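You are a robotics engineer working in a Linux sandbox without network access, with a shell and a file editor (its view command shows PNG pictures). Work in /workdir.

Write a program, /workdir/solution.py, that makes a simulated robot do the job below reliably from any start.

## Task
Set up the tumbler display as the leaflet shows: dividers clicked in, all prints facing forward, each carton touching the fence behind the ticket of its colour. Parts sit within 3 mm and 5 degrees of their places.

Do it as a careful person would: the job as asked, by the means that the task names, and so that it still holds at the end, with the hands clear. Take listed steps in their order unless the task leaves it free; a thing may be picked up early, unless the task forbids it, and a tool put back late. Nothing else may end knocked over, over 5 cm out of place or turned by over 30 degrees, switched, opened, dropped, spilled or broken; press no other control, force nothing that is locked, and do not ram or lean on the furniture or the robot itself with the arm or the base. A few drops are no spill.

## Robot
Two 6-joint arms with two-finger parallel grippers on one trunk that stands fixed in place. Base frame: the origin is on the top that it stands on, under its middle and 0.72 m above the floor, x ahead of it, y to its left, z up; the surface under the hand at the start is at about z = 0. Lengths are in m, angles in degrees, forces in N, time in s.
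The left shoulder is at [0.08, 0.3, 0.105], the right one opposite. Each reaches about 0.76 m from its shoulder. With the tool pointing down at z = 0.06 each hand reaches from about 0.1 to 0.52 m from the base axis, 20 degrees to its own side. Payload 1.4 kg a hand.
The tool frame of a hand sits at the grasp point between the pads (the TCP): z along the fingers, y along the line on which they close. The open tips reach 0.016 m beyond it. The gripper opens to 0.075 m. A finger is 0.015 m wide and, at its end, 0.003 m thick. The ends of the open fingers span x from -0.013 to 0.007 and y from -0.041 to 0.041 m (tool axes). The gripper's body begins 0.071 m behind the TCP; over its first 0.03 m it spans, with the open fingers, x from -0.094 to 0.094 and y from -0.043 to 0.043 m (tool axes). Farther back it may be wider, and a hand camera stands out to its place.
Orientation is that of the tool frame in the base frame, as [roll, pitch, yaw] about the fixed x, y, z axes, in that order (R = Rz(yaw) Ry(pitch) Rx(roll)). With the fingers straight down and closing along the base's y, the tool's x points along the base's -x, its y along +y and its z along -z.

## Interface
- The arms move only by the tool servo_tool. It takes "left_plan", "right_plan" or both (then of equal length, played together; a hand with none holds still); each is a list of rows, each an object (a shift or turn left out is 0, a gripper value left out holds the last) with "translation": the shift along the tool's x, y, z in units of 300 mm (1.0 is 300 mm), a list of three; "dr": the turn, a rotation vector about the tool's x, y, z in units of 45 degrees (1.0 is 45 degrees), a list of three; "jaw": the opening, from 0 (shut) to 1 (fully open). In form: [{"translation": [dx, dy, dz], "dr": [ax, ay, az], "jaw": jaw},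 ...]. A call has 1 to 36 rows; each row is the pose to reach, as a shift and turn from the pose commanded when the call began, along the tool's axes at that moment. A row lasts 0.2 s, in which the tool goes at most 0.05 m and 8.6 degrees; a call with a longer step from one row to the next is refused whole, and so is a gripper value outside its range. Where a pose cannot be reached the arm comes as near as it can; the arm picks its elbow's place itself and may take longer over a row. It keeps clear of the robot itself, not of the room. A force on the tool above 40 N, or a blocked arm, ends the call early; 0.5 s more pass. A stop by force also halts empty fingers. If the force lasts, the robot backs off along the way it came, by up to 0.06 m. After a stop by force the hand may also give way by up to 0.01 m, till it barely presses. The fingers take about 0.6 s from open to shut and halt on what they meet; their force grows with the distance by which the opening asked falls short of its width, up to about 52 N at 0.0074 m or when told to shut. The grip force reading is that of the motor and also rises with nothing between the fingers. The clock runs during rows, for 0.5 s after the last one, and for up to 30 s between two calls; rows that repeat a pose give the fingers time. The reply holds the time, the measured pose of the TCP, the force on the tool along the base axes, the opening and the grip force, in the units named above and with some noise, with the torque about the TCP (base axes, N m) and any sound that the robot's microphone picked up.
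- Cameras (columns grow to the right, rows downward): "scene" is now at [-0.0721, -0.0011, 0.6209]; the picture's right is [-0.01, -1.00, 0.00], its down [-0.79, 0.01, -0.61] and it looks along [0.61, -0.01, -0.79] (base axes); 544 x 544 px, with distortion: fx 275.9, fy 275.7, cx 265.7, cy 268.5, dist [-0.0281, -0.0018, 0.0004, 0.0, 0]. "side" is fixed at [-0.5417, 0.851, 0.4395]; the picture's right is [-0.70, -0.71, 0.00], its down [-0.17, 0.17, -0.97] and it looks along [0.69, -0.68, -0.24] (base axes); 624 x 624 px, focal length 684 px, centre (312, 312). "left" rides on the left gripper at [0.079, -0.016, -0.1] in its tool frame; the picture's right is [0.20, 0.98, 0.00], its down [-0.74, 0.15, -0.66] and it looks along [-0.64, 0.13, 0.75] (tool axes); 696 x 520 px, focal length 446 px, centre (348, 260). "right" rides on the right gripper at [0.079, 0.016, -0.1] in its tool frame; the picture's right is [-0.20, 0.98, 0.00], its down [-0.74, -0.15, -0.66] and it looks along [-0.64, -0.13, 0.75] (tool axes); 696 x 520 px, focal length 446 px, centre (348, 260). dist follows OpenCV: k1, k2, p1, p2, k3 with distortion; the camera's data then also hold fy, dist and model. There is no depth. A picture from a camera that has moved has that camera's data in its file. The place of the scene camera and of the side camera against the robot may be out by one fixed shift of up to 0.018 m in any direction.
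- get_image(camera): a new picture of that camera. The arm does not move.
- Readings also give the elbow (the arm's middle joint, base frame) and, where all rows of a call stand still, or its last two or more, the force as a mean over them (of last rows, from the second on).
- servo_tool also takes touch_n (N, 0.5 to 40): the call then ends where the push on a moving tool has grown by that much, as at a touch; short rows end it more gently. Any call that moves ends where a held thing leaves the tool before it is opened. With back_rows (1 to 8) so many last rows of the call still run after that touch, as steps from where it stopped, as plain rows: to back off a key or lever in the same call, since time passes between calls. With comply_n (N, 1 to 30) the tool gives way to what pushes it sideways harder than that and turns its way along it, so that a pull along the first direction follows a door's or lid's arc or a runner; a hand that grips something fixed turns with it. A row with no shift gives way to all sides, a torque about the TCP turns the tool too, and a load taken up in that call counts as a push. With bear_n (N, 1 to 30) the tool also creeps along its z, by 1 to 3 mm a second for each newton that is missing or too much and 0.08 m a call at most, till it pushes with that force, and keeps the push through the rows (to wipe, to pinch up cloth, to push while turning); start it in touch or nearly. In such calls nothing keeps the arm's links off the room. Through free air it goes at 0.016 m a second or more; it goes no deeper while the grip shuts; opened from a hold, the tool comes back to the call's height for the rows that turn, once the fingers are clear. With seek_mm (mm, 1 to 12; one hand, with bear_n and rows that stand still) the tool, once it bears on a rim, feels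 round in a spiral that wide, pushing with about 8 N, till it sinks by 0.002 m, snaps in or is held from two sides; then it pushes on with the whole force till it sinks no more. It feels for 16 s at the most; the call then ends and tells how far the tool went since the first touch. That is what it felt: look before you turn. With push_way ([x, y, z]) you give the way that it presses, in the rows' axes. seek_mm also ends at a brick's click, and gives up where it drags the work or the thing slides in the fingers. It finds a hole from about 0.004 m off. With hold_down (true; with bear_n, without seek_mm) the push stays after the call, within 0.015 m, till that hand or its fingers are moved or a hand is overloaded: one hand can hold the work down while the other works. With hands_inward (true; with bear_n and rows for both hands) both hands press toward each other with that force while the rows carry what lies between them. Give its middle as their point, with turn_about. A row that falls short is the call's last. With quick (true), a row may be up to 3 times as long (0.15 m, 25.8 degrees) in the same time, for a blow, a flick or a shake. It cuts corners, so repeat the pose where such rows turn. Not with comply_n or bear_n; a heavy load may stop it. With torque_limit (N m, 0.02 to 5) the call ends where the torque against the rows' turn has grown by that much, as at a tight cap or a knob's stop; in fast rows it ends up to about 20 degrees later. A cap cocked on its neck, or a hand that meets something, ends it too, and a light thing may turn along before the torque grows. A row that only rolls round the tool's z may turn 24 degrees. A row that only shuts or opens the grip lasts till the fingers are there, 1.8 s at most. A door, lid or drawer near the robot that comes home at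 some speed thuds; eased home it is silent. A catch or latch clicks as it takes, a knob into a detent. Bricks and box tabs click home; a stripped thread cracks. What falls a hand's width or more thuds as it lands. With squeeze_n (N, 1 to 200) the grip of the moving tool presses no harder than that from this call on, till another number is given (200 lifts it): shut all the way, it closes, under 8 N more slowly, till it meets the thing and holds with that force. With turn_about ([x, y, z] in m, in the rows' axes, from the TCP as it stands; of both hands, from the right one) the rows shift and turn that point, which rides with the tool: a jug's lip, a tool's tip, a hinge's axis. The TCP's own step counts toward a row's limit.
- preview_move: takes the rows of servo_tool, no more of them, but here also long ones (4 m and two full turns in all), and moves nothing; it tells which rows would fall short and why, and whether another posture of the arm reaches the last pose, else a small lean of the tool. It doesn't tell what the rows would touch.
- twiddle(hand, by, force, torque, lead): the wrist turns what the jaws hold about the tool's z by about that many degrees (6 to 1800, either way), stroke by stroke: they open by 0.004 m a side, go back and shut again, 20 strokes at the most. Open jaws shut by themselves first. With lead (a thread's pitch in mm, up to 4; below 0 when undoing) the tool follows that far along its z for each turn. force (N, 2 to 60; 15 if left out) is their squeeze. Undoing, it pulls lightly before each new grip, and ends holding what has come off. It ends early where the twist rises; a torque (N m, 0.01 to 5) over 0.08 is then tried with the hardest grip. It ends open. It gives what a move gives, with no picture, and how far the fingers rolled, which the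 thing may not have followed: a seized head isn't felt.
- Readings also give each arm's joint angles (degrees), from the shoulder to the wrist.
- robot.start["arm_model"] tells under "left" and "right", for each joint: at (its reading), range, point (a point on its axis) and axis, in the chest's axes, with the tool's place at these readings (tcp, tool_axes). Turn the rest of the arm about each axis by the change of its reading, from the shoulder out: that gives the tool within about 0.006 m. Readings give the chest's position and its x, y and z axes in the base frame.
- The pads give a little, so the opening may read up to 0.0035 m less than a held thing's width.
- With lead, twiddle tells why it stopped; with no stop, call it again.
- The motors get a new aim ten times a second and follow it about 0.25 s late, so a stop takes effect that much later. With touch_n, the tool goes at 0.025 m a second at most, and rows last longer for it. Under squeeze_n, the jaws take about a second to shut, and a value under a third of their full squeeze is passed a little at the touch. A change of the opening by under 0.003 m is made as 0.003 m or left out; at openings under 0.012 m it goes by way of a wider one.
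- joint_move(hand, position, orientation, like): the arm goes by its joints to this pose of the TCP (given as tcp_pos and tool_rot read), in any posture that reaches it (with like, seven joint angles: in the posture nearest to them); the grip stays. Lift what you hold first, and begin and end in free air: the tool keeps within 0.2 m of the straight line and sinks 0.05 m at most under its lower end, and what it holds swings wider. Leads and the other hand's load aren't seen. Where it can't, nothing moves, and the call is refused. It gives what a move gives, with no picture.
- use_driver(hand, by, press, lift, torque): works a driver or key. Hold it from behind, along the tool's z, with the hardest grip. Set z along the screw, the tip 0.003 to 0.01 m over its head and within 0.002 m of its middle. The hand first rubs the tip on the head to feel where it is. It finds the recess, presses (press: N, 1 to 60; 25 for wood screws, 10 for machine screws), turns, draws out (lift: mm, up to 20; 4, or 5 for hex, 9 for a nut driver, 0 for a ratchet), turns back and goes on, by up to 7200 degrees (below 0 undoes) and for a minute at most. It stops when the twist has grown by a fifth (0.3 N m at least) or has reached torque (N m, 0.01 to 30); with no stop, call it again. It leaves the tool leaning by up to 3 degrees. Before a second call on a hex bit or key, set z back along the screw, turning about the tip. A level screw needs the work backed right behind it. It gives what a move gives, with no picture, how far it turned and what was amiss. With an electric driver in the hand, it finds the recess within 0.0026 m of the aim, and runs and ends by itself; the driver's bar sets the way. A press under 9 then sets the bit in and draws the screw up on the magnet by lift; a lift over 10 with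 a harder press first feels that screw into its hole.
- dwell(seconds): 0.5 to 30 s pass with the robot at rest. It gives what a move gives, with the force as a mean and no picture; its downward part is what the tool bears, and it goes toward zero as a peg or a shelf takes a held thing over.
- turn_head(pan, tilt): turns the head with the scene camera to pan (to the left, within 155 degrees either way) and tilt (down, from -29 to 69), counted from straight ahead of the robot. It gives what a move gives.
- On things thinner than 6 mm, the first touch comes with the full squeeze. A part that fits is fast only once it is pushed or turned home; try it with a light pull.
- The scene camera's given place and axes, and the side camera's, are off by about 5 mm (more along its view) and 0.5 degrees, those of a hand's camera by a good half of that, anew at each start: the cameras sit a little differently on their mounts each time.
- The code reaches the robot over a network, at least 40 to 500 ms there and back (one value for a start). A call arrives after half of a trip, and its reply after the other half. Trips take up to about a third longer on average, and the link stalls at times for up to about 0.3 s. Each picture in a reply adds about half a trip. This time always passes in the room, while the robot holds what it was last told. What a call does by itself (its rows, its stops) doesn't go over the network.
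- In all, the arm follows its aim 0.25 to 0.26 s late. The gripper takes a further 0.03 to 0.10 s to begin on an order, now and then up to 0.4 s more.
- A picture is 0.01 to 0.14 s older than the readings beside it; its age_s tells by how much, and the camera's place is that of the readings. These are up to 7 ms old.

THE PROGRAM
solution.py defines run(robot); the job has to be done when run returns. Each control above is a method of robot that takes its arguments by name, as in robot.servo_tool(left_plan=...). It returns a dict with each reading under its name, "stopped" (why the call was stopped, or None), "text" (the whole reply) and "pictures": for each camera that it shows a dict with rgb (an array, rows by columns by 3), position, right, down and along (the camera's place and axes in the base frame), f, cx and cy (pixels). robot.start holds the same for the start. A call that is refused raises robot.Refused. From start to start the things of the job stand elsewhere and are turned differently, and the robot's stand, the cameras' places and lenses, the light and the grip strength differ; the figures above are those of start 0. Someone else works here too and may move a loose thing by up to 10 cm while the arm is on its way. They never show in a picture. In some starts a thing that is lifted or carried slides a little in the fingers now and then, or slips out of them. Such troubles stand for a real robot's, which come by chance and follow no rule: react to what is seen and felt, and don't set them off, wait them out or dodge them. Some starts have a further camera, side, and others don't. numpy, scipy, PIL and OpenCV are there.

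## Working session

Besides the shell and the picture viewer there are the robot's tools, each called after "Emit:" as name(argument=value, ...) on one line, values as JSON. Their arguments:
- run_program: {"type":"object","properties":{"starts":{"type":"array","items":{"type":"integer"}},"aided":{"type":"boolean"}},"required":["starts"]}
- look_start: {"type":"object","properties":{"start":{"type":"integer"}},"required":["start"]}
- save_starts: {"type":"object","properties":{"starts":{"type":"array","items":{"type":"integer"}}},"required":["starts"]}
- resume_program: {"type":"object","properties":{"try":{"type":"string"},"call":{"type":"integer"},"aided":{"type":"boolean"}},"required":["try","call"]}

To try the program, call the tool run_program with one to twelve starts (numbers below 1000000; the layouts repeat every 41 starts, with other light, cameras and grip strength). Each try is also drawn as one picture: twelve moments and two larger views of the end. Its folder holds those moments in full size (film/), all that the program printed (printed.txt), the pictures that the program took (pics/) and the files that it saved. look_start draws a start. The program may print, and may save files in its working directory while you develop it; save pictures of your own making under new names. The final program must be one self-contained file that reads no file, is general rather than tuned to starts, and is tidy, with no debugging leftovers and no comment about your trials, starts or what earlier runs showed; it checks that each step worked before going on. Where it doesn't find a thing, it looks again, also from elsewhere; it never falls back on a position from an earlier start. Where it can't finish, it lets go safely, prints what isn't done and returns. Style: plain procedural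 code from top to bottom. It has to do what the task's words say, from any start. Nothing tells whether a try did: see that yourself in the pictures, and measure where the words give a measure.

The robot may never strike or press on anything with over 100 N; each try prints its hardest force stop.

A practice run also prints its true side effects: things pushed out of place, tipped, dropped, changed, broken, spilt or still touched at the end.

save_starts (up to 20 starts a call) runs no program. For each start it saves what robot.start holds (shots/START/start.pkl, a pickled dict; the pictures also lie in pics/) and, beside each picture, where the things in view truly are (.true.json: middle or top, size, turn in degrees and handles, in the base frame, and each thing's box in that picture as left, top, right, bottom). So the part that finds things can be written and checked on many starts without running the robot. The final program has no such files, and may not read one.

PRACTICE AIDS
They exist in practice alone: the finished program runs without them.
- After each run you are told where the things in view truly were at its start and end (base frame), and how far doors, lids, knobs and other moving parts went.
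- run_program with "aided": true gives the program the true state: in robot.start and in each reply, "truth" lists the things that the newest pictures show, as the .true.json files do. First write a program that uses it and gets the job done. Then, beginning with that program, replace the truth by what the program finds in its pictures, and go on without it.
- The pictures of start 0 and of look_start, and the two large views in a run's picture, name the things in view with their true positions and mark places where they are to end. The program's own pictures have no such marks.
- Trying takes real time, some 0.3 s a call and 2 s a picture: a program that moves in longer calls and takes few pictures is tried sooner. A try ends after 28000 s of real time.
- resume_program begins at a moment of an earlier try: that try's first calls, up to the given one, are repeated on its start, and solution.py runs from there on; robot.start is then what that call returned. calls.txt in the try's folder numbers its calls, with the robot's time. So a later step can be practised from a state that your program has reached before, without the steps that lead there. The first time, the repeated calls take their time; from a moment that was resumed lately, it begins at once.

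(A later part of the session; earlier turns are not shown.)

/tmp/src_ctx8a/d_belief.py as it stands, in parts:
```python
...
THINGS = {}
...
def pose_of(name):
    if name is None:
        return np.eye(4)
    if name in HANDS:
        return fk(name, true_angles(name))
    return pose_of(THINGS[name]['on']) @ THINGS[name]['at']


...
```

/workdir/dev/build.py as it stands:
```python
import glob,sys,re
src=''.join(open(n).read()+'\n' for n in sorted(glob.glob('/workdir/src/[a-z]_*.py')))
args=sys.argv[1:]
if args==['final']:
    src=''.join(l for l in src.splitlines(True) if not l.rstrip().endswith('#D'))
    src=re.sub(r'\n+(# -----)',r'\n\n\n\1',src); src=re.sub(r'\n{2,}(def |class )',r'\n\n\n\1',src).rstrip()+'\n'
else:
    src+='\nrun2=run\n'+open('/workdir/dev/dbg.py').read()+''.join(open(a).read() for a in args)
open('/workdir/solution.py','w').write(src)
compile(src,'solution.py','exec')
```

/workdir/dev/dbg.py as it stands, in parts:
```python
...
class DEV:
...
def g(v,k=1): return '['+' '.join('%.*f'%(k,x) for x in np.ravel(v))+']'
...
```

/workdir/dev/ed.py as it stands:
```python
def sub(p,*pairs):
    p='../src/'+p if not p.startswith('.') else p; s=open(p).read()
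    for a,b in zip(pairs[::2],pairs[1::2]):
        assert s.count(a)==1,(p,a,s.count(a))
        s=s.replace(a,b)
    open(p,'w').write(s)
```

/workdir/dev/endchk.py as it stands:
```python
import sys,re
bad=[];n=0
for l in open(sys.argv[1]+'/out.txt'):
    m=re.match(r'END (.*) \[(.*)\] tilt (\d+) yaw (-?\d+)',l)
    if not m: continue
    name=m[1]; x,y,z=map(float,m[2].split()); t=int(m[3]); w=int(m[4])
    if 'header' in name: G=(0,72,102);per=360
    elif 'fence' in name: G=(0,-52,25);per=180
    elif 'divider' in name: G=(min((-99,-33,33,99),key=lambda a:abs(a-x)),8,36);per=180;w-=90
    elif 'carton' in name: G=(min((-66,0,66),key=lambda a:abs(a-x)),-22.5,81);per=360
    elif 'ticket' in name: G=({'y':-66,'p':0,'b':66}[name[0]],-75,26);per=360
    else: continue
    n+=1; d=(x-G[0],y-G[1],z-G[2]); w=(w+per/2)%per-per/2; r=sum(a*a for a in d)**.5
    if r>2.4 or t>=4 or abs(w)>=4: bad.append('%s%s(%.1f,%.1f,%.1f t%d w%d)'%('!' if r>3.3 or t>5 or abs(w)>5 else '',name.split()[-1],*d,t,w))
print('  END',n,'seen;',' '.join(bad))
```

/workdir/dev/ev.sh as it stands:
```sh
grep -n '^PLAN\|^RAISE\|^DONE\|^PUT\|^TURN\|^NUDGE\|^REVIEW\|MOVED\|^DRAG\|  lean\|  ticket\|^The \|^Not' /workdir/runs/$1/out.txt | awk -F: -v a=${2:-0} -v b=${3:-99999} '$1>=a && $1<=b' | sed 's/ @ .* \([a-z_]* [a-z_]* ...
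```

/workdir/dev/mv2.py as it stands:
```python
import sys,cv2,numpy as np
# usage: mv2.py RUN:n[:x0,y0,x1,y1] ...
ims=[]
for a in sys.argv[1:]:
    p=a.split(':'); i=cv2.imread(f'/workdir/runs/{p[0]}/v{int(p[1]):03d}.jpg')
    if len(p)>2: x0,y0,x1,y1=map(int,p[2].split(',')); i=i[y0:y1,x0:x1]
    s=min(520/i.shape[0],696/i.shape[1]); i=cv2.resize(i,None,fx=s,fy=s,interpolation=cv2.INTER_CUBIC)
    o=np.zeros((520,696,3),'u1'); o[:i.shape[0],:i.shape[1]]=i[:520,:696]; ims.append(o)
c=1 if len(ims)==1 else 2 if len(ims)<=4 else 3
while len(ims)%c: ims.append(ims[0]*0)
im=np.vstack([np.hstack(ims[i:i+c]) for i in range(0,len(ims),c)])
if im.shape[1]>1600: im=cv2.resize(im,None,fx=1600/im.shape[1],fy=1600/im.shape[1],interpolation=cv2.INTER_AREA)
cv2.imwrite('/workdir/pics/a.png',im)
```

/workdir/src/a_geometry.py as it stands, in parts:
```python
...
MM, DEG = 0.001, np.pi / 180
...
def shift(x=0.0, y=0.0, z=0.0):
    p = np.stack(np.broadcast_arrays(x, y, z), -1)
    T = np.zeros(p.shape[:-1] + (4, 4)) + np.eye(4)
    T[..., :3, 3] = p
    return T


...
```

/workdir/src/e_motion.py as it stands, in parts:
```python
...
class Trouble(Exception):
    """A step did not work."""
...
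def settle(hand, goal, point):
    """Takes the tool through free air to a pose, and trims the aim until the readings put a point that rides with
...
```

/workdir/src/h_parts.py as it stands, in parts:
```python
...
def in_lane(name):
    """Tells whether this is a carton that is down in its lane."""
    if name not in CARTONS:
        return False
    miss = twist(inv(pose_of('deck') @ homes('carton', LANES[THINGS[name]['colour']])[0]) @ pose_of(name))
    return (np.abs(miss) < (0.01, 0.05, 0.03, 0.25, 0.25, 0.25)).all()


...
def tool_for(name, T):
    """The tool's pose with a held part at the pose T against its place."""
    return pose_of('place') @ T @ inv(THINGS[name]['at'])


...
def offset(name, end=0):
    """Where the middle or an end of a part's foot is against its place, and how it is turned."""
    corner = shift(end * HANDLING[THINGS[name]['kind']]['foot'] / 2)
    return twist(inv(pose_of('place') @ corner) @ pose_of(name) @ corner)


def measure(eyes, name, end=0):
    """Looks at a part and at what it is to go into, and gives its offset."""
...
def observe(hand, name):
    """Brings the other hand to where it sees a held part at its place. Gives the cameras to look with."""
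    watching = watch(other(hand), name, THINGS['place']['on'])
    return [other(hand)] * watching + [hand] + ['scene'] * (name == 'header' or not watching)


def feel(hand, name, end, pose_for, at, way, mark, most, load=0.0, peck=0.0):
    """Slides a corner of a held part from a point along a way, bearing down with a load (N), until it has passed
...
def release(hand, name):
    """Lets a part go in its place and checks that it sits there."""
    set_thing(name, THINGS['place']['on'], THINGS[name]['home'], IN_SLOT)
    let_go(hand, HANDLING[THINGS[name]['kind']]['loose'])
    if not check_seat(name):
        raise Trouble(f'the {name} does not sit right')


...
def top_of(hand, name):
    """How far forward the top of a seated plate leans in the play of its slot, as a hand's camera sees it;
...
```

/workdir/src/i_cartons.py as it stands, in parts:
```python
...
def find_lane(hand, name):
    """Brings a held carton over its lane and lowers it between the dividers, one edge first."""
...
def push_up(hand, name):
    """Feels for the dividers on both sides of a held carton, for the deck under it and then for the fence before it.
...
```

```bash
export PYTHONPATH=/workdir/dev; cd /workdir/dev; cat ed.py; python3 - <<'E'
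from ed import sub
sub('i_cartons','''    """Feels for the dividers on both sides of a held carton, for the deck under it and then for the fence before it.
''','''    """Feels for the deck under a held carton and then for the fence before it.
''')
sub('i_cartons','''    sides = [feel(hand, name, 0, pose_for, at, (way, 0, 0), 0.008, 1.4)[0][0] + 0.03 * offset(name)[4] for way in (1, -1)]
    DEV.say('  sides', g(np.array(sides) / MM))  #D
    if 0.004 < sides[0] - sides[1] < 0.0095:
        THINGS['place']['at'] = THINGS['place']['at'] @ shift(np.mean(sides))
    settle(hand, tool_for(name, pose_for(at)), pose_of('place')[:3, 3])
''','')
sub('i_cartons','''    measure(observe(hand, name) if in_lane(name) else find_lane(hand, name), name)
    push_up(hand, name)
    release(hand, name)
''','''    if not in_lane(name):
        measure(find_lane(hand, name), name)
    push_up(hand, name)
    THINGS['fence']['nudges'] = 0
    THINGS[name]['seatings'] = THINGS[name].get('seatings', 0) + 1
    release(hand, name)
    if abs(offset(name)[0]) > 0.0017 and THINGS[name]['seatings'] < 3:
        raise Trouble(f'the {name} is not in the middle of its lane')
''')
sub('h_parts','''        start = top_of(hand, name)
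        for opening''','''        start = top_of(hand, name)
        if np.isnan(start):
            continue
        for opening''')
sub('h_parts',"top > 0.0014 if","top > 0.0012 if")
E
python3 build.py; cat sm.sh; cat ../src/j_deck.py
```

```text
def sub(p,*pairs):
    p='../src/'+p if not p.startswith('.') else p; s=open(p).read()
    for a,b in zip(pairs[::2],pairs[1::2]):
        assert s.count(a)==1,(p,a,s.count(a))
        s=s.replace(a,b)
    open(p,'w').write(s)
# summary of troubles and the end state of each try of a run
for d in /workdir/runs/$1_*; do echo "== $(basename $d) $(grep -c '^DONE' $d/out.txt) done; slid fits $(grep -c '~ ok' $d/out.txt)"; grep -n '^RAISE\|^CRASH\|^Not done' $d/out.txt | sed 's/ @ .* \([a-z_]* [a-z_]*\) call/ @ \1/' | cut -c1-${2:-130} | head -${3:-8}; python3 /workdir/dev/endchk.py $d; done

# ---------------------------------------------------------------- turning the deck to where the arms can work on it


def deck_ease(decks, steps, boxes=None):
    """For each of the steps to come and each pose of the deck: how easy the hardest step up to that one would be.
    With boxes (and one pose) the arms' room is checked too."""
    built = [box(np.eye(4), *part) for part in SHAPES['deck']['blocks']]
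    built += [box(homes(kind, x)[0], SIZE[kind]) for kind, x in STEPS if (kind, x) not in steps]
    least = np.ones((len(steps) + 1, len(decks)))
    for k, (kind, x) in enumerate(steps):
        how, alive = HANDLING[kind], np.flatnonzero(least[k] > 0)
        best = np.zeros(len(alive))
        display = [(to_box @ inv(decks[0]), half) for to_box, half in built if boxes]
        gone = [name for step in steps[:k] if step[0] != kind for name in parts_for(*step)]
        takes = np.sort([[ease(hand, taking(kind, pose_of(name)), how['opening'], obstacles(name, *gone, *on_deck()) + display)
                          for hand in HANDS] for name in parts_for(kind, x)], 0)[-1 - sum(s[0] == kind == 'divider' for s in steps[:k])]
        if kind == 'carton' or set(parts_for(kind, x)) & set(on_deck()):
            takes[:] = max(0.3, takes.max())
        for hand, take in zip(HANDS, takes) if len(alive) else ():
            body = hand_balls(hand, how['loose'])[FINGERS:]
            for home in homes(kind, x):
                tools = setting(kind, home)
                limit = np.minimum(take, gap(carry(tools, body[:, :3]), body[:, 3], built).min(0) / 0.015)
                limit = np.minimum(limit, 1.2 - 0.7 * GRASPS[kind][1])
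                for some in np.array_split(np.flatnonzero(limit > 0), 8):
                    poses = decks[alive, None] @ tools[:, None, some]
                    eases = ease(hand, poses, how['loose'], boxes and boxes + display, boxes and PRESS.get(kind))
                    best = np.maximum(best, np.minimum(eases, limit[some]).max(1, initial=0))
        least[k + 1] = 0
        least[k + 1, alive] = np.minimum(least[k, alive], best)
        built.append(box(homes(kind, x)[0], SIZE[kind]))
    return least[1:]


def worth_of(eases):
    """How good a pose of the deck is: from 0 to 1, by how many steps in a row are easy there."""
    eases = np.sqrt(np.minimum(2 * eases, 1))
    return (eases[0] + eases.mean(0) + eases[-1]) / 3


def on_deck():
    return ['deck'] + riders_of('deck')


def deck_steps(A, B):
    """How far poses of the deck are from each other, in steps of 20 mm or 10 degrees."""
    D = inv(A) @ B
    return np.hypot(norm(D[..., :2, 3], axis=-1) / 0.02, np.arctan2(D[..., 1, 0], D[..., 0, 0]) / (10 * DEG))


def deck_way(steps, now):
    """Poses that lead the deck, past all that stands round it, to a place that is worth clearly more for these
    steps than now; and that place's worth."""
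    here, boxes = pose_of('deck'), obstacles(*on_deck())
    x, y, yaw = np.mgrid[-10:11, -10:11, -18:19]
    decks = place(here[0, 3] + x * 0.02, here[1, 3] + y * 0.02, yaw_of(here) + yaw * 10 * DEG)
    rim = shape(ring(0, 0, *SIZE['deck'][:2], 10), [], 15)['points']
    room = gap(carry(decks, rim), 0, boxes[1:] + [box(shift(*BASE[hand][:2]), (100, 210, 100)) for hand in HANDS])
    free = (room > min(0.008, room[10, 10, 18] - 0.003)) & (np.abs(decks[..., 0, 3] - 0.31) < max(0.13, abs(here[0, 3] - 0.31) + 0.01))
    toll = np.where(free, 100 * np.maximum(0, 0.03 - room), np.inf)
    for T in WORLD['stuck']:
        toll += 8 * (deck_steps(decks, T) < 1.2)
    strides = norm(np.mgrid[-1:2, -1:2, -1:2], axis=0)
    cost = np.where(x * x + y * y + yaw * yaw, np.inf, 0)
    for _ in range(40):
        cost = np.minimum(cost, grey_erosion(cost, structure=-strides, mode='constant', cval=np.inf) + toll)
    cells = np.argwhere(np.isfinite(cost) & (room > 0.015) & ((x + y + yaw) % 3 == 0))
    worth = worth_of(deck_ease(decks[tuple(cells.T)], steps))
    bonus = 3 * np.minimum(room - 0.04, 0)[tuple(cells.T)] - 0.004 * cost[tuple(cells.T)]
    best, cost = (now + 0.03 if now > 0.1 else -1, [], now), np.pad(cost, 1, constant_values=np.inf)
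    for _ in range(30 if len(cells) else 0):
        k = np.where(worth > 0, worth + bonus, -np.inf).argmax()
        if worth[k] <= 0 or worth[k] + bonus[k] < best[0] + 0.03:
            break
        exact, way, cell = worth_of(deck_ease(decks[tuple(cells[k])][None], steps, boxes))[0], [], cells[k]
        while cost[tuple(cell + 1)] > 0:
            way.insert(0, decks[tuple(cell)])
            around = cost[tuple(slice(i, i + 3) for i in cell)] + np.where(strides, strides, np.inf)
            cell = cell + np.unravel_index(around.argmin(), around.shape) - 1
        if exact > now + 0.03 and exact + bonus[k] > best[0]:
            grips = grips_for(way)
            exact *= grips < 5
            if exact and exact + bonus[k] - 0.02 * grips > best[0]:
                best = exact + bonus[k] - 0.02 * grips, way, exact
                DEV.say('   candidate', f(way[-1]), g([worth[k], exact, bonus[k], grips], 2))  #D
        near = np.abs(cells - cells[k]).max(1) <= 2
        worth[near] = np.minimum(worth[near], exact + 0.1)
        worth[k] = 0
    return best[1:]


def deck_grasp(way):
    """The hand, the handle (the deck's ridge, or the header once that is in it) and the grasp that bring the deck
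    farthest along these poses, and over how many of them."""
    handle = 'header' if THINGS['header']['on'] == 'deck' else 'deck'
    here, grasps, best = pose_of('deck'), inv(pose_of('deck')) @ pose_of(handle) @ GRASPS[handle][0], (0, None, None, 0)
    lead = np.clip(wrap(yaw_of(way[-1]) - yaw_of(here)), -25 * DEG, 25 * DEG)
    tools = np.array(way)[:, None] @ grasps
    ahead = shift(*tools[..., :3, 3].T).swapaxes(0, 1)
    ahead = ahead @ turn(2, lead) @ inv(ahead) @ tools
    for hand in HANDS:
        start = ease(hand, taking(handle, pose_of(handle))[:2], HANDLING[handle]['opening'], obstacles(handle))
        along = np.minimum.accumulate(np.minimum(start, ease(hand, np.stack([tools, ahead]), 0.02, obstacles(*on_deck()))))
        score = np.sqrt(np.clip(along, 0, 0.5)).sum(0) * (1 - 0.3 * GRASPS[handle][1] - 2 * grasps[:, 2, 3])
        if score.max() > best[0]:
            best = (score.max(), hand, score.argmax(), (along[:, score.argmax()] > 0).sum())
    return best[1], handle, best[2], best[3]


def grips_for(way):
    """How many grips it takes to bring the deck along these poses; 5 stands for too many."""
    here, grips = THINGS['deck']['at'], 0
    while way and grips < 5:
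        count = deck_grasp(way)[3]
        THINGS['deck']['at'], way, grips = way[count - 1], way[count:], grips + 1 if count else 5
    THINGS['deck']['at'] = here
    return grips


def drag_deck(way):
    """Slides the deck along these poses, as far as one grip allows. The grip gives, so the hand has to lead;
    it bears down on the header to keep that in its slot. Gives the poses that are left."""
    hand, handle, chosen, count = deck_grasp(way)
    if not count:
        return []
    DEV.say('DRAG', hand, handle, f(GRASPS[handle][0][chosen]), count, 'of', len(way), f(pose_of('deck')), f(way[-1]))  #D
    park(other(hand))
    close_on(hand, handle, chosen, (RIDGE[0] if handle == 'deck' else SIZE[handle])[1] * MM)
    start = pose_of('deck')
    aim, grasp, spent = pose_of(hand), inv(start) @ pose_of(hand), 0
    for _ in range(count + 6):
        here, before = pose_of('deck'), pose_of(hand)
        sizes = deck_steps(here, np.array(way[:count]))
        k = min(sizes.argmin() + (2 if sizes.min() < 1 else 1), count - 1)
        miss = twist(inv(here) @ way[k]) * (1, 1, 0, 0, 0, 1) * min(0.9, 2 / sizes[k])
        lag = twist(inv(here @ grasp) @ here @ nudge(miss) @ inv(here) @ aim)
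        excess = max(1, norm(lag[:3]) / 0.09, norm(lag[3:]) / (60 * DEG))
        goal, spent = here @ grasp @ nudge(lag / excess), spent + (excess > 1)
        if sizes[-1] < 0.4 or spent > 2 or slack(ik(hand, goal)) < 0:
            break
        down = [push((0, 0, -5 * (handle == 'header')), shift(*pose_of(hand)[:3, 3]))] * 2
        stop = glide(hand, [aim, goal], 0.008 if norm(lag[:3]) < 0.04 else 0.004, down)
        aim, moved = pose_of(hand) if stop else goal, twist(inv(here) @ pose_of(hand) @ inv(before) @ here)
        displace('deck', moved * (0.8, 0.8, 0, 0, 0, 0.7), (10, 10, 0, 0, 0, 6))
        found = look(['scene', hand], 'deck')
        DEV.say('  drag', k, f(inv(way[k]) @ pose_of('deck')), 'lag', f(lag), 'grip', f(inv(pose_of('deck') @ grasp) @ pose_of(hand)), ARMS[hand]['width'], ARMS[hand]['force'])  #D
        if stop or not found or not EMPTY < ARMS[hand]['width'] < 0.03:
            break
    if ARMS[hand]['width'] > EMPTY:
        glide(hand, [aim, pose_of('deck') @ grasp], 0.008, np.zeros((2, 6)))
    let_go(hand, HANDLING[handle]['opening'])
    doubt('deck', (5, 5, 0, 0, 0, 3))
    look(['scene', hand], 'deck')
    sizes = deck_steps(pose_of('deck'), np.array(way))
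    if deck_steps(start, pose_of('deck')) < 0.4:
        WORLD['stuck'].append(way[k])
        return []
    return way[sizes.argmin() + (sizes.min() < 0.8):]


def arrange(steps):
    """Brings the deck to where the next steps are easy; cartons that hem it in are set aside first."""
    aside = []
    for attempt in range(7):
        eases = deck_ease(pose_of('deck')[None], steps, obstacles(*on_deck()))
        now = worth_of(eases)[0]
        DEV.say('  deck ease', g(eases, 2), now)  #D
        if now > 0.8 or (eases[0, 0] > 0.25 and (steps != STEPS or attempt > 1)):
            return
        way, worth = deck_way(steps, now)
        if worth < 0.45 and make_room('deck', 0.3, aside):
            continue
        if not way:
            return
        for _ in range(5):
            way = drag_deck(way)
            if len(way) < 2 or worth_of(deck_ease(pose_of('deck')[None], steps, obstacles(*on_deck())))[0] > worth - 0.05:
                breakTraceback (most recent call last):
  File "<stdin>", line 2, in <module>
  File "/workdir/dev/ed.py", line 2, in sub
    p='../src/'+p if not p.startswith('.') else p; s=open(p).read()
                                                     ~~~~^^^
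FileNotFoundError: [Errno 2] No such file or directory: '../src/i_cartons'
```

```bash
export PYTHONPATH=/workdir/dev; cd /workdir/dev; sed -i "s|p='../src/'+p if not p.startswith('.') else p;|p='../src/'+p.removesuffix('.py')+'.py' if not p.startswith('.') else p;|" ed.py; python3 - <<'E'
from ed import sub
sub('i_cartons','''    """Feels for the dividers on both sides of a held carton, for the deck under it and then for the fence before it.
''','''    """Feels for the deck under a held carton and then for the fence before it.
''')
sub('i_cartons','''    sides = [feel(hand, name, 0, pose_for, at, (way, 0, 0), 0.008, 1.4)[0][0] + 0.03 * offset(name)[4] for way in (1, -1)]
    DEV.say('  sides', g(np.array(sides) / MM))  #D
    if 0.004 < sides[0] - sides[1] < 0.0095:
        THINGS['place']['at'] = THINGS['place']['at'] @ shift(np.mean(sides))
    settle(hand, tool_for(name, pose_for(at)), pose_of('place')[:3, 3])
''','')
sub('i_cartons','''    measure(observe(hand, name) if in_lane(name) else find_lane(hand, name), name)
    push_up(hand, name)
    release(hand, name)
''','''    if not in_lane(name):
        measure(find_lane(hand, name), name)
    push_up(hand, name)
    THINGS['fence']['nudges'] = 0
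    THINGS[name]['seatings'] = THINGS[name].get('seatings', 0) + 1
    release(hand, name)
    if abs(offset(name)[0]) > 0.0017 and THINGS[name]['seatings'] < 3:
        raise Trouble(f'the {name} is not in the middle of its lane')
''')
sub('h_parts','''        start = top_of(hand, name)
        for opening''','''        start = top_of(hand, name)
        if np.isnan(start):
            continue
        for opening''')
sub('h_parts',"top > 0.0014 if","top > 0.0012 if")
E
python3 build.py; rm -rf ../runs/00[5-9]* ../runs/01* ../runs/02[0-3]*
```

```text
(no output)
```

Emit:
run_program(starts=[272,273,274,275,276,277], aided=true)

```text
start 272: the program ran to its end; ended at 1546 s after 1069 calls; force stops 0; side effects: none; picture: runs/036_start272/film.png
truly, at the start (base frame, m): display deck middle [0.329, 0.025, 0.019], turned 76.0 degrees; front fence middle [0.438, 0.3, 0.023], turned -90.0 degrees; header board middle [0.484, 0.3, 0.1], turned -90.0 degrees; little tumbler carton middle [0.457, -0.288, 0.063], turned 84.0 degrees; yellow price ticket middle [0.27, -0.28, 0.024], turned -90.0 degrees; little tumbler carton middle [0.401, -0.372, 0.063], turned -178.0 degrees; pink price ticket middle [0.27, -0.342, 0.024], turned -90.0 degrees; little tumbler carton middle [0.442, -0.168, 0.063], turned -102.0 degrees; blue price ticket middle [0.27, -0.218, 0.024], turned -90.0 degrees; lane divider middle [0.31, 0.33, 0.034], turned -90.0 degrees; lane divider middle [0.31, 0.29, 0.034], turned -90.0 degrees; lane divider middle [0.31, 0.25, 0.034], turned -90.0 degrees; lane divider middle [0.31, 0.21, 0.034], turned -90.0 degrees; leaflet middle [0.649, -0.033, 0.133], turned -92.0 degrees
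truly, at the end (base frame, m): display deck middle [0.337, 0.013, 0.019], turned -146.0 degrees; front fence middle [0.309, 0.056, 0.025], turned -146.0 degrees; header board middle [0.378, -0.049, 0.102], turned -146.0 degrees; little tumbler carton middle [0.378, 0.067, 0.081], turned -146.0 degrees; yellow price ticket middle [0.35, 0.113, 0.026], turned -146.0 degrees; little tumbler carton middle [0.325, 0.032, 0.081], turned -146.0 degrees; pink price ticket middle [0.295, 0.076, 0.026], turned -146.0 degrees; little tumbler carton middle [0.27, -0.005, 0.081], turned -146.0 degrees; blue price ticket middle [0.24, 0.039, 0.026], turned -146.0 degrees; lane divider middle [0.259, -0.049, 0.036], turned -146.0 degrees; lane divider middle [0.424, 0.061, 0.036], turned -146.0 degrees; lane divider middle [0.369, 0.025, 0.036], turned -146.0 degrees; lane divider middle [0.314, -0.012, 0.036], turned -146.0 degrees

start 273: the program ran to its end; ended at 1586 s after 1023 calls; force stops 0; side effects: none; picture: runs/036_start273/film.png
truly, at the start (base frame, m): display deck middle [0.331, 0.001, 0.019], turned 97.0 degrees; front fence middle [0.438, 0.3, 0.023], turned -90.0 degrees; header board middle [0.484, 0.3, 0.1], turned -90.0 degrees; little tumbler carton middle [0.381, -0.279, 0.063], turned 78.0 degrees; yellow price ticket middle [0.27, -0.28, 0.024], turned -90.0 degrees; little tumbler carton middle [0.36, -0.407, 0.063], turned -52.0 degrees; pink price ticket middle [0.27, -0.342, 0.024], turned -90.0 degrees; little tumbler carton middle [0.375, -0.202, 0.063], turned 89.0 degrees; blue price ticket middle [0.27, -0.218, 0.024], turned -90.0 degrees; lane divider middle [0.31, 0.33, 0.034], turned -90.0 degrees;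 lane divider middle [0.31, 0.29, 0.034], turned -90.0 degrees; lane divider middle [0.31, 0.25, 0.034], turned -90.0 degrees; lane divider middle [0.31, 0.21, 0.034], turned -90.0 degrees; leaflet middle [0.622, -0.066, 0.133], turned -95.0 degrees; tumbler shipping case middle [0.7, 0.51, 0.068], turned -87.0 degrees
truly, at the end (base frame, m): display deck middle [0.368, 0.014, 0.019], turned -141.0 degrees; front fence middle [0.336, 0.055, 0.025], turned -141.0 degrees; header board middle [0.415, -0.043, 0.102], turned -141.0 degrees; little tumbler carton middle [0.404, 0.072, 0.081], turned -141.0 degrees; yellow price ticket middle [0.371, 0.114, 0.026], turned -141.0 degrees; little tumbler carton middle [0.353, 0.031, 0.081], turned -141.0 degrees; pink price ticket middle [0.32, 0.073, 0.026], turned -141.0 degrees; little tumbler carton middle [0.302, -0.012, 0.081], turned -141.0 degrees; blue price ticket middle [0.269, 0.031, 0.026], turned -141.0 degrees; lane divider middle [0.297, -0.055, 0.036], turned -140.0 degrees; lane divider middle [0.399, 0.029, 0.036], turned -141.0 degrees; lane divider middle [0.45, 0.07, 0.036], turned -140.0 degrees; lane divider middle [0.348, -0.013, 0.036], turned -141.0 degrees

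start 274: the program ran to its end; ended at 1863 s after 1119 calls; force stops 0; side effects: none; picture: runs/036_start274/film.png
truly, at the start (base frame, m): display deck middle [0.327, 0.016, 0.019], turned -160.0 degrees; front fence middle [0.438, 0.3, 0.023], turned -90.0 degrees; header board middle [0.484, 0.3, 0.1], turned -90.0 degrees; little tumbler carton middle [0.477, -0.213, 0.063], turned 94.0 degrees; yellow price ticket middle [0.27, -0.28, 0.024], turned -90.0 degrees; little tumbler carton middle [0.479, -0.344, 0.063], turned -28.0 degrees; pink price ticket middle [0.27, -0.342, 0.024], turned -90.0 degrees; little tumbler carton middle [0.389, -0.195, 0.063], turned 92.0 degrees; blue price ticket middle [0.27, -0.218, 0.024], turned -90.0 degrees; lane divider middle [0.31, 0.33, 0.034], turned -90.0 degrees; lane divider middle [0.31, 0.29, 0.034], turned -90.0 degrees; lane divider middle [0.31, 0.25, 0.034], turned -90.0 degrees; lane divider middle [0.31, 0.21, 0.034], turned -90.0 degrees; leaflet middle [0.668, -0.014, 0.133], turned -77.0 degrees
truly, at the end (base frame, m): display deck middle [0.341, 0.002, 0.019], turned -135.0 degrees; front fence middle [0.304, 0.039, 0.025], turned 45.0 degrees; header board middle [0.392, -0.049, 0.102], turned -135.0 degrees; little tumbler carton middle [0.372, 0.064, 0.081], turned -135.0 degrees; yellow price ticket middle [0.335, 0.103, 0.026], turned -135.0 degrees; little tumbler carton middle [0.326, 0.018, 0.081], turned -135.0 degrees; pink price ticket middle [0.288, 0.056, 0.026], turned -135.0 degrees; little tumbler carton middle [0.278, -0.029, 0.081], turned -135.0 degrees; blue price ticket middle [0.242, 0.01, 0.026], turned -135.0 degrees; lane divider middle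 [0.324, -0.027, 0.036], turned -135.0 degrees; lane divider middle [0.277, -0.073, 0.036], turned -135.0 degrees; lane divider middle [0.417, 0.066, 0.036], turned -135.0 degrees; lane divider middle [0.37, 0.02, 0.036], turned -135.0 degrees

start 275: the program ran to its end; ended at 1704 s after 1154 calls; force stops 0; side effects: none; picture: runs/036_start275/film.png
truly, at the start (base frame, m): display deck middle [0.323, -0.032, 0.019], turned -3.0 degrees; front fence middle [0.438, 0.3, 0.023], turned -90.0 degrees; header board middle [0.484, 0.3, 0.1], turned -90.0 degrees; little tumbler carton middle [0.489, -0.298, 0.063], turned 109.0 degrees; yellow price ticket middle [0.27, -0.28, 0.024], turned -90.0 degrees; little tumbler carton middle [0.34, -0.402, 0.063], turned 64.0 degrees; pink price ticket middle [0.27, -0.342, 0.024], turned -90.0 degrees; little tumbler carton middle [0.413, -0.211, 0.063], turned 88.0 degrees; blue price ticket middle [0.27, -0.218, 0.024], turned -90.0 degrees; lane divider middle [0.31, 0.33, 0.034], turned -90.0 degrees; lane divider middle [0.31, 0.29, 0.034], turned -90.0 degrees; lane divider middle [0.31, 0.25, 0.034], turned -90.0 degrees; lane divider middle [0.31, 0.21, 0.034], turned -90.0 degrees; leaflet middle [0.666, -0.153, 0.133], turned -93.0 degrees
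truly, at the end (base frame, m): display deck middle [0.269, 0.0, 0.019], turned -105.0 degrees; front fence middle [0.219, 0.014, 0.025], turned 76.0 degrees; header board middle [0.34, -0.018, 0.102], turned -105.0 degrees; little tumbler carton middle [0.264, 0.07, 0.081], turned -104.0 degrees; yellow price ticket middle [0.212, 0.083, 0.026], turned -105.0 degrees; little tumbler carton middle [0.247, 0.005, 0.081], turned -104.0 degrees; pink price ticket middle [0.195, 0.019, 0.026], turned -105.0 degrees; little tumbler carton middle [0.231, -0.058, 0.081], turned -104.0 degrees; blue price ticket middle [0.179, -0.045, 0.026], turned -105.0 degrees; lane divider middle [0.268, -0.034, 0.036], turned -105.0 degrees; lane divider middle [0.251, -0.098, 0.036], turned -104.0 degrees; lane divider middle [0.301, 0.094, 0.036], turned -105.0 degrees; lane divider middle [0.285, 0.03, 0.036], turned -104.0 degrees

start 276: the program ran to its end; ended at 1905 s after 1040 calls; force stops 0; side effects: none; picture: runs/036_start276/film.png
truly, at the start (base frame, m): display deck middle [0.289, -0.101, 0.019], turned 145.0 degrees; front fence middle [0.438, 0.2, 0.023], turned -90.0 degrees; header board middle [0.484, 0.2, 0.1], turned -90.0 degrees; little tumbler carton middle [0.488, -0.3, 0.063], turned -94.0 degrees; yellow price ticket middle [0.27, -0.38, 0.024], turned -90.0 degrees; little tumbler carton middle [0.346, -0.494, 0.063], turned -24.0 degrees; pink price ticket middle [0.27, -0.442, 0.024], turned -90.0 degrees; little tumbler carton middle [0.342, -0.342, 0.063], turned 62.0 degrees; blue price ticket middle [0.27, -0.318, 0.024], turned -90.0 degrees; lane divider middle [0.31, 0.23, 0.034], turned -90.0 degrees; lane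 divider middle [0.31, 0.19, 0.034], turned -90.0 degrees; lane divider middle [0.31, 0.15, 0.034], turned -90.0 degrees; lane divider middle [0.31, 0.11, 0.034], turned -90.0 degrees; leaflet middle [0.674, -0.303, 0.133], turned -93.0 degrees; tumbler shipping case middle [0.7, 0.41, 0.068], turned -87.0 degrees
truly, at the end (base frame, m): display deck middle [0.348, -0.093, 0.019], turned -128.0 degrees; front fence middle [0.306, -0.062, 0.025], turned -128.0 degrees; header board middle [0.406, -0.138, 0.102], turned -128.0 degrees; little tumbler carton middle [0.371, -0.027, 0.081], turned -128.0 degrees; yellow price ticket middle [0.328, 0.005, 0.026], turned -128.0 degrees; little tumbler carton middle [0.33, -0.079, 0.081], turned -128.0 degrees; pink price ticket middle [0.288, -0.047, 0.026], turned -128.0 degrees; little tumbler carton middle [0.289, -0.132, 0.081], turned -128.0 degrees; blue price ticket middle [0.247, -0.099, 0.026], turned -128.0 degrees; lane divider middle [0.293, -0.176, 0.036], turned -128.0 degrees; lane divider middle [0.334, -0.124, 0.036], turned -128.0 degrees; lane divider middle [0.374, -0.072, 0.036], turned -128.0 degrees; lane divider middle [0.415, -0.02, 0.036], turned -128.0 degrees

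start 277: the program ran to its end; ended at 1993 s after 1350 calls; force stops 0; side effects: none; picture: runs/036_start277/film.png
truly, at the start (base frame, m): display deck middle [0.298, 0.014, 0.019], turned -10.0 degrees; front fence middle [0.438, 0.3, 0.023], turned -90.0 degrees; header board middle [0.484, 0.3, 0.1], turned -90.0 degrees; little tumbler carton middle [0.47, -0.301, 0.063], turned 107.0 degrees; yellow price ticket middle [0.27, -0.28, 0.024], turned -90.0 degrees; little tumbler carton middle [0.343, -0.349, 0.063], turned -50.0 degrees; pink price ticket middle [0.27, -0.342, 0.024], turned -90.0 degrees; little tumbler carton middle [0.45, -0.201, 0.063], turned 44.0 degrees; blue price ticket middle [0.27, -0.218, 0.024], turned -90.0 degrees; lane divider middle [0.31, 0.33, 0.034], turned -90.0 degrees; lane divider middle [0.31, 0.29, 0.034], turned -90.0 degrees; lane divider middle [0.31, 0.25, 0.034], turned -90.0 degrees; lane divider middle [0.31, 0.21, 0.034], turned -90.0 degrees; leaflet middle [0.667, -0.202, 0.133], turned -99.0 degrees; tumbler shipping case middle [0.7, 0.51, 0.068], turned -87.0 degrees
truly, at the end (base frame, m): display deck middle [0.34, -0.014, 0.019], turned -119.0 degrees; front fence middle [0.293, 0.012, 0.026], turned -119.0 degrees; header board middle [0.405, -0.051, 0.102], turned -119.0 degrees; little tumbler carton middle [0.374, 0.041, 0.068], turned -119.0 degrees; yellow price ticket middle [0.307, 0.08, 0.026], turned -119.0 degrees; little tumbler carton middle [0.32, -0.004, 0.081], turned -119.0 degrees; pink price ticket middle [0.274, 0.022, 0.026], turned -119.0 degrees; little tumbler carton middle [0.288, -0.06, 0.081], turned -119.0 degrees; blue price ticket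 middle [0.242, -0.035, 0.026], turned -119.0 degrees; lane divider middle [0.331, -0.047, 0.036], turned -119.0 degrees; lane divider middle [0.299, -0.105, 0.036], turned -119.0 degrees; lane divider middle [0.395, 0.068, 0.036], turned -119.0 degrees; lane divider middle [0.363, 0.011, 0.036], turned -119.0 degrees
```

```bash
cd /workdir; bash dev/sm.sh 036 130 10
```

```text
== 036_start272 12 done; slid fits 0
570:RAISE 1 the yellow carton is not in the middle of its lane @ set_in shelve 510
608:RAISE 2 the yellow carton is not in the middle of its lane @ set_in shelve 542
  END 12 seen; board(0.7,2.3,0.0 t2 w0)
== 036_start273 12 done; slid fits 0
  END 12 seen; 
== 036_start274 13 done; slid fits 0
1255:RAISE 1 the yellow carton is not in the middle of its lane @ set_in shelve 1020
  END 12 seen; 
== 036_start275 11 done; slid fits 1
622:RAISE 1 the pink carton is not in the middle of its lane @ set_in shelve 558
1110:RAISE 2 there is no clear way for the arm @ travel find_way 957
  END 12 seen; 
== 036_start276 12 done; slid fits 1
  END 12 seen; 
== 036_start277 12 done; slid fits 0
1512:RAISE 1 the yellow carton is not where it was @ close_on lose 1277
1545:RAISE 2 the yellow carton is not where it was @ close_on lose 1289
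1578:RAISE 3 the yellow carton is not where it was @ close_on lose 1301
1611:RAISE 4 the yellow carton is not where it was @ close_on lose 1313
1639:RAISE 5 no hand can bring the yellow carton to its place @ do_step fetch 1324
1667:RAISE 6 no hand can bring the yellow carton to its place @ do_step fetch 1333
1695:RAISE 7 no hand can bring the yellow carton to its place @ do_step fetch 1342
1713:RAISE 8 no hand can bring the yellow carton to its place @ do_step fetch 1348
1715:RAISE 9 no hand can bring the yellow carton to its place @ set_up persist 1348
1716:Not done: the carton at -66 mm (no hand can bring the yellow carton to its place).
  END 12 seen; !fence(0.0,-1.7,1.0 t8 w0) board(0.8,2.8,0.0 t2 w0) !carton(1.4,25.6,-13.0 t69 w0)
```

View /workdir/runs/036_start277/film.png

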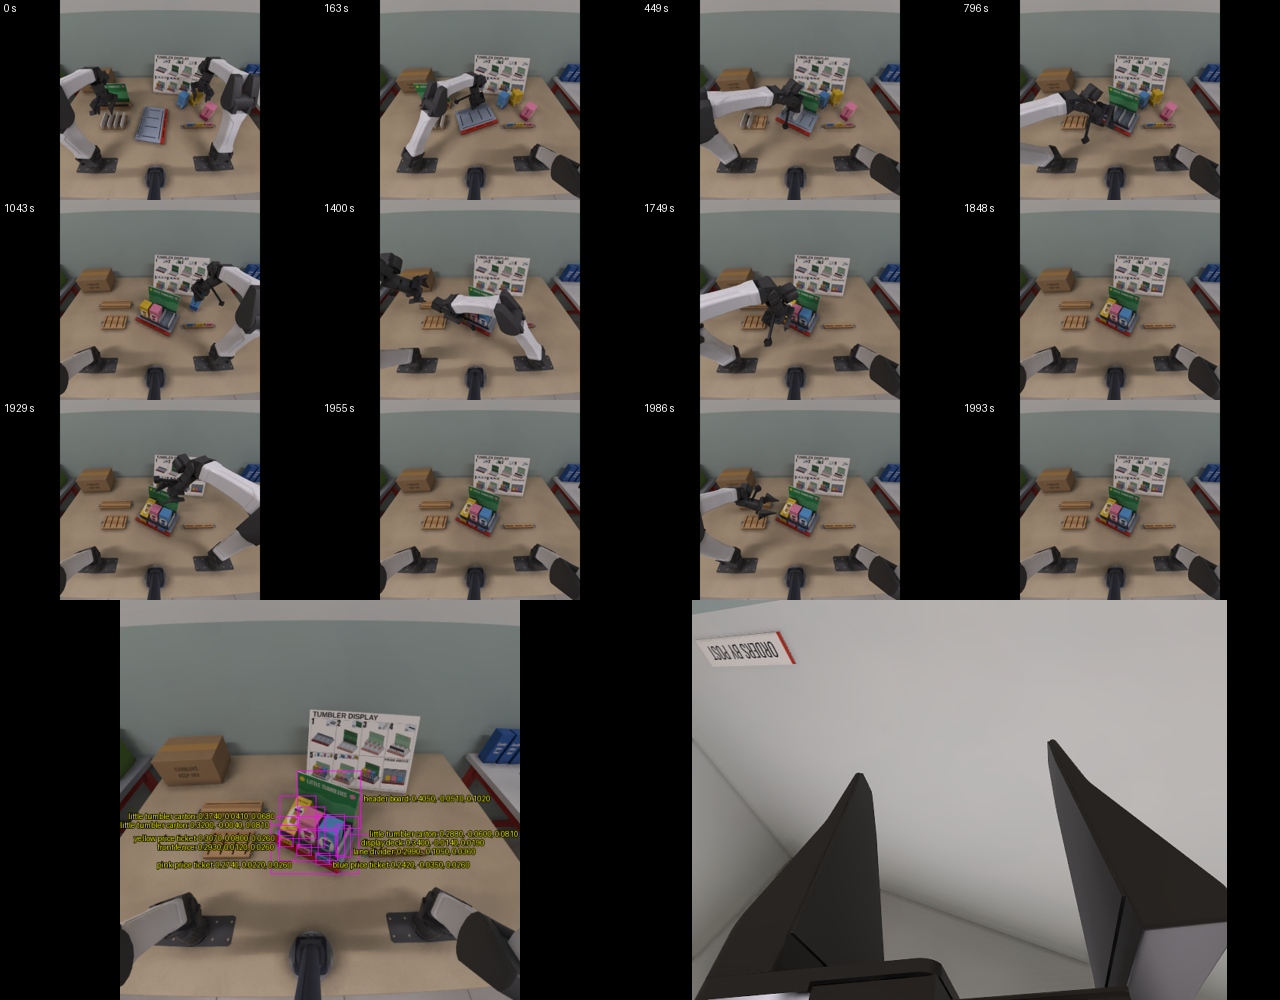

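```bash
cd /workdir; bash dev/ev.sh 036_start277 600 1520 | grep -v '    v[0-9]\|  lean' | tail -32
```

```text
713:DONE pink carton [0.4 0.0 0.0 | -0.3 0.2 -0.2]
718:TURN blue carton right [385.7 -316.8 0.0 | 0.0 0.0 71.9]
732:TURN blue carton right [416.3 -259.8 0.0 | 0.0 0.0 144.5]
746:PLAN blue carton 66 0.90 right [0.0 0.0 104.0 | -173.9 0.0 46.6]
807:DONE blue carton [-0.8 -0.2 -0.1 | -0.4 0.0 0.1]
841:REVIEW carton []
853:NUDGE fence right [37.0 -18.4 42.5 | -146.0 -5.4 18.3] 1.0
877:  MOVED ('front fence', 0) [0.9 -53.2 5.0] -> [0.4 -52.4 0.0] v 295
899:REVIEW fence []
903:PLAN ticket 2 -66 0.90 right [0.0 0.0 35.4 | -178.5 0.0 23.5]
978:  MOVED ('yellow price ticket', -2) [-65.3 -73.9 5.0] -> [-65.2 -76.2 5.0] v 319
987:  MOVED ('yellow price ticket', -2) [-65.2 -76.2 5.0] -> [-65.3 -73.9 5.0] v 321
1024:  MOVED ('yellow price ticket', -2) [-65.3 -73.9 5.0] -> [-65.7 -75.3 0.0] v 330
1049:  MOVED ('yellow price ticket', -2) [-65.7 -75.3 0.0] -> [-65.2 -76.2 5.0] v 336
1058:  MOVED ('yellow price ticket', -2) [-65.2 -76.2 5.0] -> [-65.3 -73.9 5.0] v 338
1091:  MOVED ('yellow price ticket', -2) [-65.3 -73.9 5.0] -> [-65.2 -76.2 4.0] v 346
1100:  MOVED ('yellow price ticket', -2) [-65.2 -76.2 4.0] -> [-65.3 -73.9 5.0] v 348
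1133:  MOVED ('yellow price ticket', -2) [-65.3 -73.9 5.0] -> [-65.7 -75.3 0.0] v 356
1162:  MOVED ('yellow price ticket', -2) [-65.7 -75.3 0.0] -> [-65.2 -76.2 5.0] v 363
1171:  MOVED ('yellow price ticket', -2) [-65.2 -76.2 5.0] -> [-65.3 -73.9 5.0] v 365
1212:  MOVED ('yellow price ticket', -2) [-65.3 -73.9 5.0] -> [-65.7 -75.3 2.0] v 375
1226:  MOVED ('front fence', 0) [0.4 -52.4 0.0] -> [0.0 -53.7 8.0] v 377
1234:DONE ticket 2 [0.1 -0.1 1.3 | 0.6 -0.1 0.1]
1238:PLAN ticket 3 0 0.94 right [0.0 0.0 36.2 | -179.6 0.0 11.8]
1292:  MOVED ('pink price ticket', 0) [0.0 -74.3 5.0] -> [0.5 -75.2 2.0] v 393
1314:DONE ticket 3 [0.1 -0.3 1.7 | 3.5 0.1 0.0]
1318:PLAN ticket 1 66 0.92 right [0.0 0.0 35.4 | -178.5 0.0 23.5]
1389:  MOVED ('blue price ticket', 2) [65.8 -73.3 5.0] -> [65.4 -74.7 1.0] v 415
1428:DONE ticket 1 [-0.3 -0.0 1.3 | 1.6 -0.3 -0.0]
1501:REVIEW carton ['yellow carton']
1505:PLAN yellow carton -66 0.80 right [0.0 0.0 104.0 | -173.9 0.0 46.6]
1512:RAISE 1 the yellow carton is not where it was @ close_on lose 1277
```

```bash
cd /workdir; sed -n '1208,1236p' runs/036_start277/out.txt | cut -c1-170; sed -n '1429,1512p' runs/036_start277/out.txt | grep -v 'watch\|travel' | cut -c1-150 | head -50; python3 dev/mv2.py 036_start277:375 036_start277:376 036_start277:377 036_start277:378
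```

```text
    v375 right deck ok 0.75/80 z=0.7 [-0.0 0.1 0.0 | 0.0 0.0 -0.0]
    v375 right ticket 2 ok 0.90/49 z=1.6 [-0.2 -0.0 0.3 | -5.4 -0.1 0.2]
  lean ticket 2 True [-3.6] 0.0155
  TRUE ticket 2 in deck [-66.2 -74.4 26.0] believed [-66.2 -73.2 26.2] tilt 4 yaw 0 [0.007, 0.045]
  MOVED ('yellow price ticket', -2) [-65.3 -73.9 5.0] -> [-65.7 -75.3 2.0] v 375
    v376 right deck ok 0.82/81 z=0.5 [-0.0 -0.0 -0.0 | 0.0 -0.0 0.0]
    v376 right ticket 2 ok 0.90/58 z=0.8 [-0.2 -0.1 0.1 | -0.5 -0.1 0.2]
  lean ticket 2 True [-0.3] 0.0145
  TRUE ticket 2 in deck [-65.7 -75.3 26.0] believed [-66.2 -74.9 26.1] tilt 2 yaw 0 [0.007, 0.045]
    v377 right deck ok 0.77/81 z=1.6 [0.0 0.2 0.1 | 0.0 0.0 -0.0]
    v377 right ticket 2 ok 0.93/70 z=0.9 [-0.1 -0.1 0.1 | -0.6 -0.1 0.2]
  lean ticket 2 True [-0.3] 0.0205
  TRUE ticket 2 in deck [-65.7 -75.3 26.0] believed [-66.1 -74.9 26.1] tilt 2 yaw 0 [0.007, 0.045]
    watch left ('ticket 2', 'deck') 80 [7.81 8.05 8.31]
    watch right ('ticket 2', 'deck') 28 [9.68 10.47 12.33]
    travel right 0 gap [-49 -5 122 125 52] [-49.3] [-25 -30 72 48 0 0]
    watch left ('ticket 2', 'deck') 200 [6.71 7.02 7.40]
    travel left 0 gap [123 125 85 40 47] [38.0] [-66 0 110 58 -29 -12]
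  MOVED ('front fence', 0) [0.4 -52.4 0.0] -> [0.0 -53.7 8.0] v 377
    v378 left  deck ok 0.80/245 z=2.2 [8.2 5.0 9.4 | 1.1 -1.0 0.2]
    v378 left  ticket 2 ok 0.88/71 z=0.5 [-0.1 -0.2 1.2 | 0.4 -0.2 0.1]
    v378 left  yellow carton MISS 0.38/96 z=0.2 [-0.1 -0.0 -0.0 | 0.0 0.0 0.0]
    v378 left  pink carton ok 0.88/81 z=0.8 [-0.1 0.0 -0.2 | -0.0 -0.1 -0.1]
    v378 left  blue carton MISS 0.99/17 z=0.3 [0.0 -0.0 0.0 | -0.0 -0.0 0.0]
  seat ticket 2 [0.1 -0.1 1.3 | 0.6 -0.1 0.1]
  TRUE ticket 2 in deck [-66.2 -74.4 26.0] believed [-66.0 -75.3 27.3] tilt 1 yaw 0 [0.007, 0.045]
DONE ticket 2 [0.1 -0.1 1.3 | 0.6 -0.1 0.1]
    v379 scene deck ok 0.77/221 z=0.0 [0.0 0.0 -0.0 | 0.0 0.0 -0.0]
    v379 scene leaflet stand ok 0.87/405 z=0.2 [0.1 -0.0 0.0 | 0.0 -0.0 0.0]
    v423 scene deck ok 0.64/225 z=0.1 [-0.0 0.0 -0.0 | 0.0 0.0 -0.0]
    v423 scene leaflet stand ok 0.87/395 z=0.2 [0.0 -0.0 0.0 | 0.0 -0.0 0.0]
    v424 left  deck ok 0.72/253 z=2.8 [0.6 -5.2 -5.1 | -1.6 -0.3 0.2]
    v424 left  yellow carton MISS 0.27/148 z=1.8 [-1.1 4.4 0.8 | -0.3 -0.5 -0.3]
    v424 left  pink carton ok 0.94/54 z=0.4 [0.0 -0.1 -0.2 | 0.0 0.1 -0.0]
    v424 left  blue carton ok 0.91/54 z=0.5 [0.1 -0.0 -0.0 | 0.0 -0.1 -0.0]
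    v424 left  ticket 1 MISS 0.00/0 z=0.0 [0.0 0.0 0.0 | -0.0 0.0 -0.0]
    v424 left  ticket 2 MISS 0.63/71 z=1.9 [0.1 0.3 0.6 | 1.8 0.1 -0.0]
    v424 left  ticket 3 MISS 0.61/31 z=0.2 [-0.0 -0.1 0.1 | 0.1 0.0 0.0]
    v425 right deck ok 0.67/321 z=0.8 [1.0 -3.5 -0.9 | 0.5 -0.1 0.3]
    v425 right yellow carton ok 0.75/195 z=4.1 [8.0 20.3 0.6 | -0.4 0.7 0.1]
    v425 right pink carton ok 0.90/197 z=1.1 [0.2 -0.1 0.6 | -0.4 0.1 0.1]
    v425 right blue carton ok 0.90/85 z=1.9 [0.0 -0.3 0.3 | 0.1 0.1 -0.1]
    v425 right ticket 1 MISS 0.00/0 z=0.0 [0.0 -0.0 0.0 | -0.0 -0.0 -0.0]
    v425 right ticket 2 ok 0.93/50 z=2.6 [-0.2 0.4 -1.0 | -1.6 -0.1 -0.0]
    v425 right ticket 3 MISS 0.61/34 z=0.4 [-0.0 0.0 -0.2 | -0.3 -0.0 0.0]
  seat yellow carton [7.5 20.0 -0.2 | 0.1 0.2 0.1]
  TRUE yellow carton in deck [-64.6 3.1 68.0] believed [-58.3 -2.6 80.3] tilt 69 yaw 0 [0.019, 0.116]
    v426 left  deck ok 0.69/285 z=1.2 [2.2 2.1 0.8 | 0.7 0.1 -0.1]
    v426 left  yellow carton MISS 0.25/116 z=0.8 [-0.3 -4.4 -0.1 | -0.1 -0.2 -1.0]
    v426 left  pink carton ok 0.82/65 z=2.8 [-0.5 -1.1 2.4 | -0.3 -0.4 -0.1]
    v426 left  blue carton ok 0.94/47 z=0.4 [-0.0 0.1 -0.1 | -0.0 0.0 -0.0]
    v426 left  ticket 1 ok 0.91/69 z=1.0 [0.1 -0.1 -0.8 | -1.6 -0.0 -0.2]
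    v426 left  ticket 2 ok 0.95/70 z=1.3 [0.1 -0.3 0.2 | -0.7 0.2 0.0]
    v426 left  ticket 3 ok 0.91/71 z=2.1 [0.0 0.0 -0.9 | -1.7 -0.1 -0.0]
    v427 right deck ok 0.66/375 z=0.5 [0.4 0.0 -0.9 | 0.6 -0.2 0.1]
    v427 right yellow carton MISS 0.52/195 z=3.4 [4.4 21.3 -0.4 | 0.1 0.3 -0.3]
    v427 right pink carton ok 0.89/104 z=1.3 [0.1 -0.0 0.6 | -0.6 0.1 0.0]
    v427 right blue carton ok 0.76/92 z=0.7 [-0.0 0.1 -0.2 | 0.0 0.0 0.1]
    v427 right ticket 1 ok 0.80/71 z=0.5 [0.1 -0.1 0.1 | -0.2 -0.0 0.0]
    v427 right ticket 2 ok 0.93/49 z=0.6 [-0.0 0.1 -0.1 | -0.1 -0.0 -0.0]
    v427 right ticket 3 MISS 0.68/38 z=0.3 [0.0 -0.0 -0.0 | -0.1 -0.0 -0.0]
    v428 left  deck ok 0.67/347 z=0.4 [1.6 0.2 0.9 | -0.0 -0.3 -0.1]
    v428 left  pink carton ok 0.97/132 z=1.0 [1.1 -0.0 -0.1 | -0.5 0.2 -0.2]
    v428 left  yellow carton ok 0.77/109 z=3.7 [8.4 13.9 -0.1 | -0.0 -0.7 -0.2]
    v428 left  blue carton ok 0.86/108 z=1.0 [0.1 0.1 -0.3 | 0.1 0.1 -0.0]
    v428 left  ticket 1 ok 0.80/72 z=0.7 [0.0 -0.2 0.0 | -0.3 0.1 0.1]
    v428 left  ticket 2 MISS 0.64/28 z=0.2 [-0.0 0.0 -0.0 | -0.0 0.0 -0.0]
    v428 left  ticket 3 ok 0.96/53 z=0.7 [0.0 -0.0 -0.1 | -0.3 0.0 -0.0]
  seat pink carton [1.0 -0.1 -0.0 | -0.4 0.1 -0.2]
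  TRUE pink carton in deck [0.9 -22.3 81.0] believed [1.1 -22.1 80.5] tilt 0 yaw 0 [0.018, 0.143]
    v429 left  deck ok 0.76/356 z=0.6 [-1.8 0.3 0.6 | 0.1 0.0 0.1]
    v429 left  blue carton ok 0.90/191 z=0.7 [-0.1 0.3 -0.5 | -0.1 -0.1 0.2]
    v429 left  yellow carton MISS 0.36/62 z=1.1 [0.1 -1.0 0.2 | -0.3 0.1 0.1]
    v429 left  pink carton ok 0.86/110 z=0.6 [0.1 0.2 -0.2 | 0.1 -0.0 -0.1]
    v429 left  ticket 1 ok 0.80/50 z=0.2 [0.0 0.0 -0.0 | 0.0 0.0 0.0]
    v429 left  ticket 2 ok 0.81/72 z=0.2 [-0.0 -0.1 0.0 | -0.1 0.0 -0.0]
    v429 left  ticket 3 ok 0.96/38 z=0.2 [0.0 0.0 -0.0 | -0.0 0.0 -0.0]
  seat blue carton [-0.2 0.3 -0.2 | -0.2 -0.1 0.2]
  TRUE blue carton in deck [65.4 -23.2 81.0] believed [65.7 -22.0 80.3] tilt 0 yaw 0 [0.018, 0.143]
```

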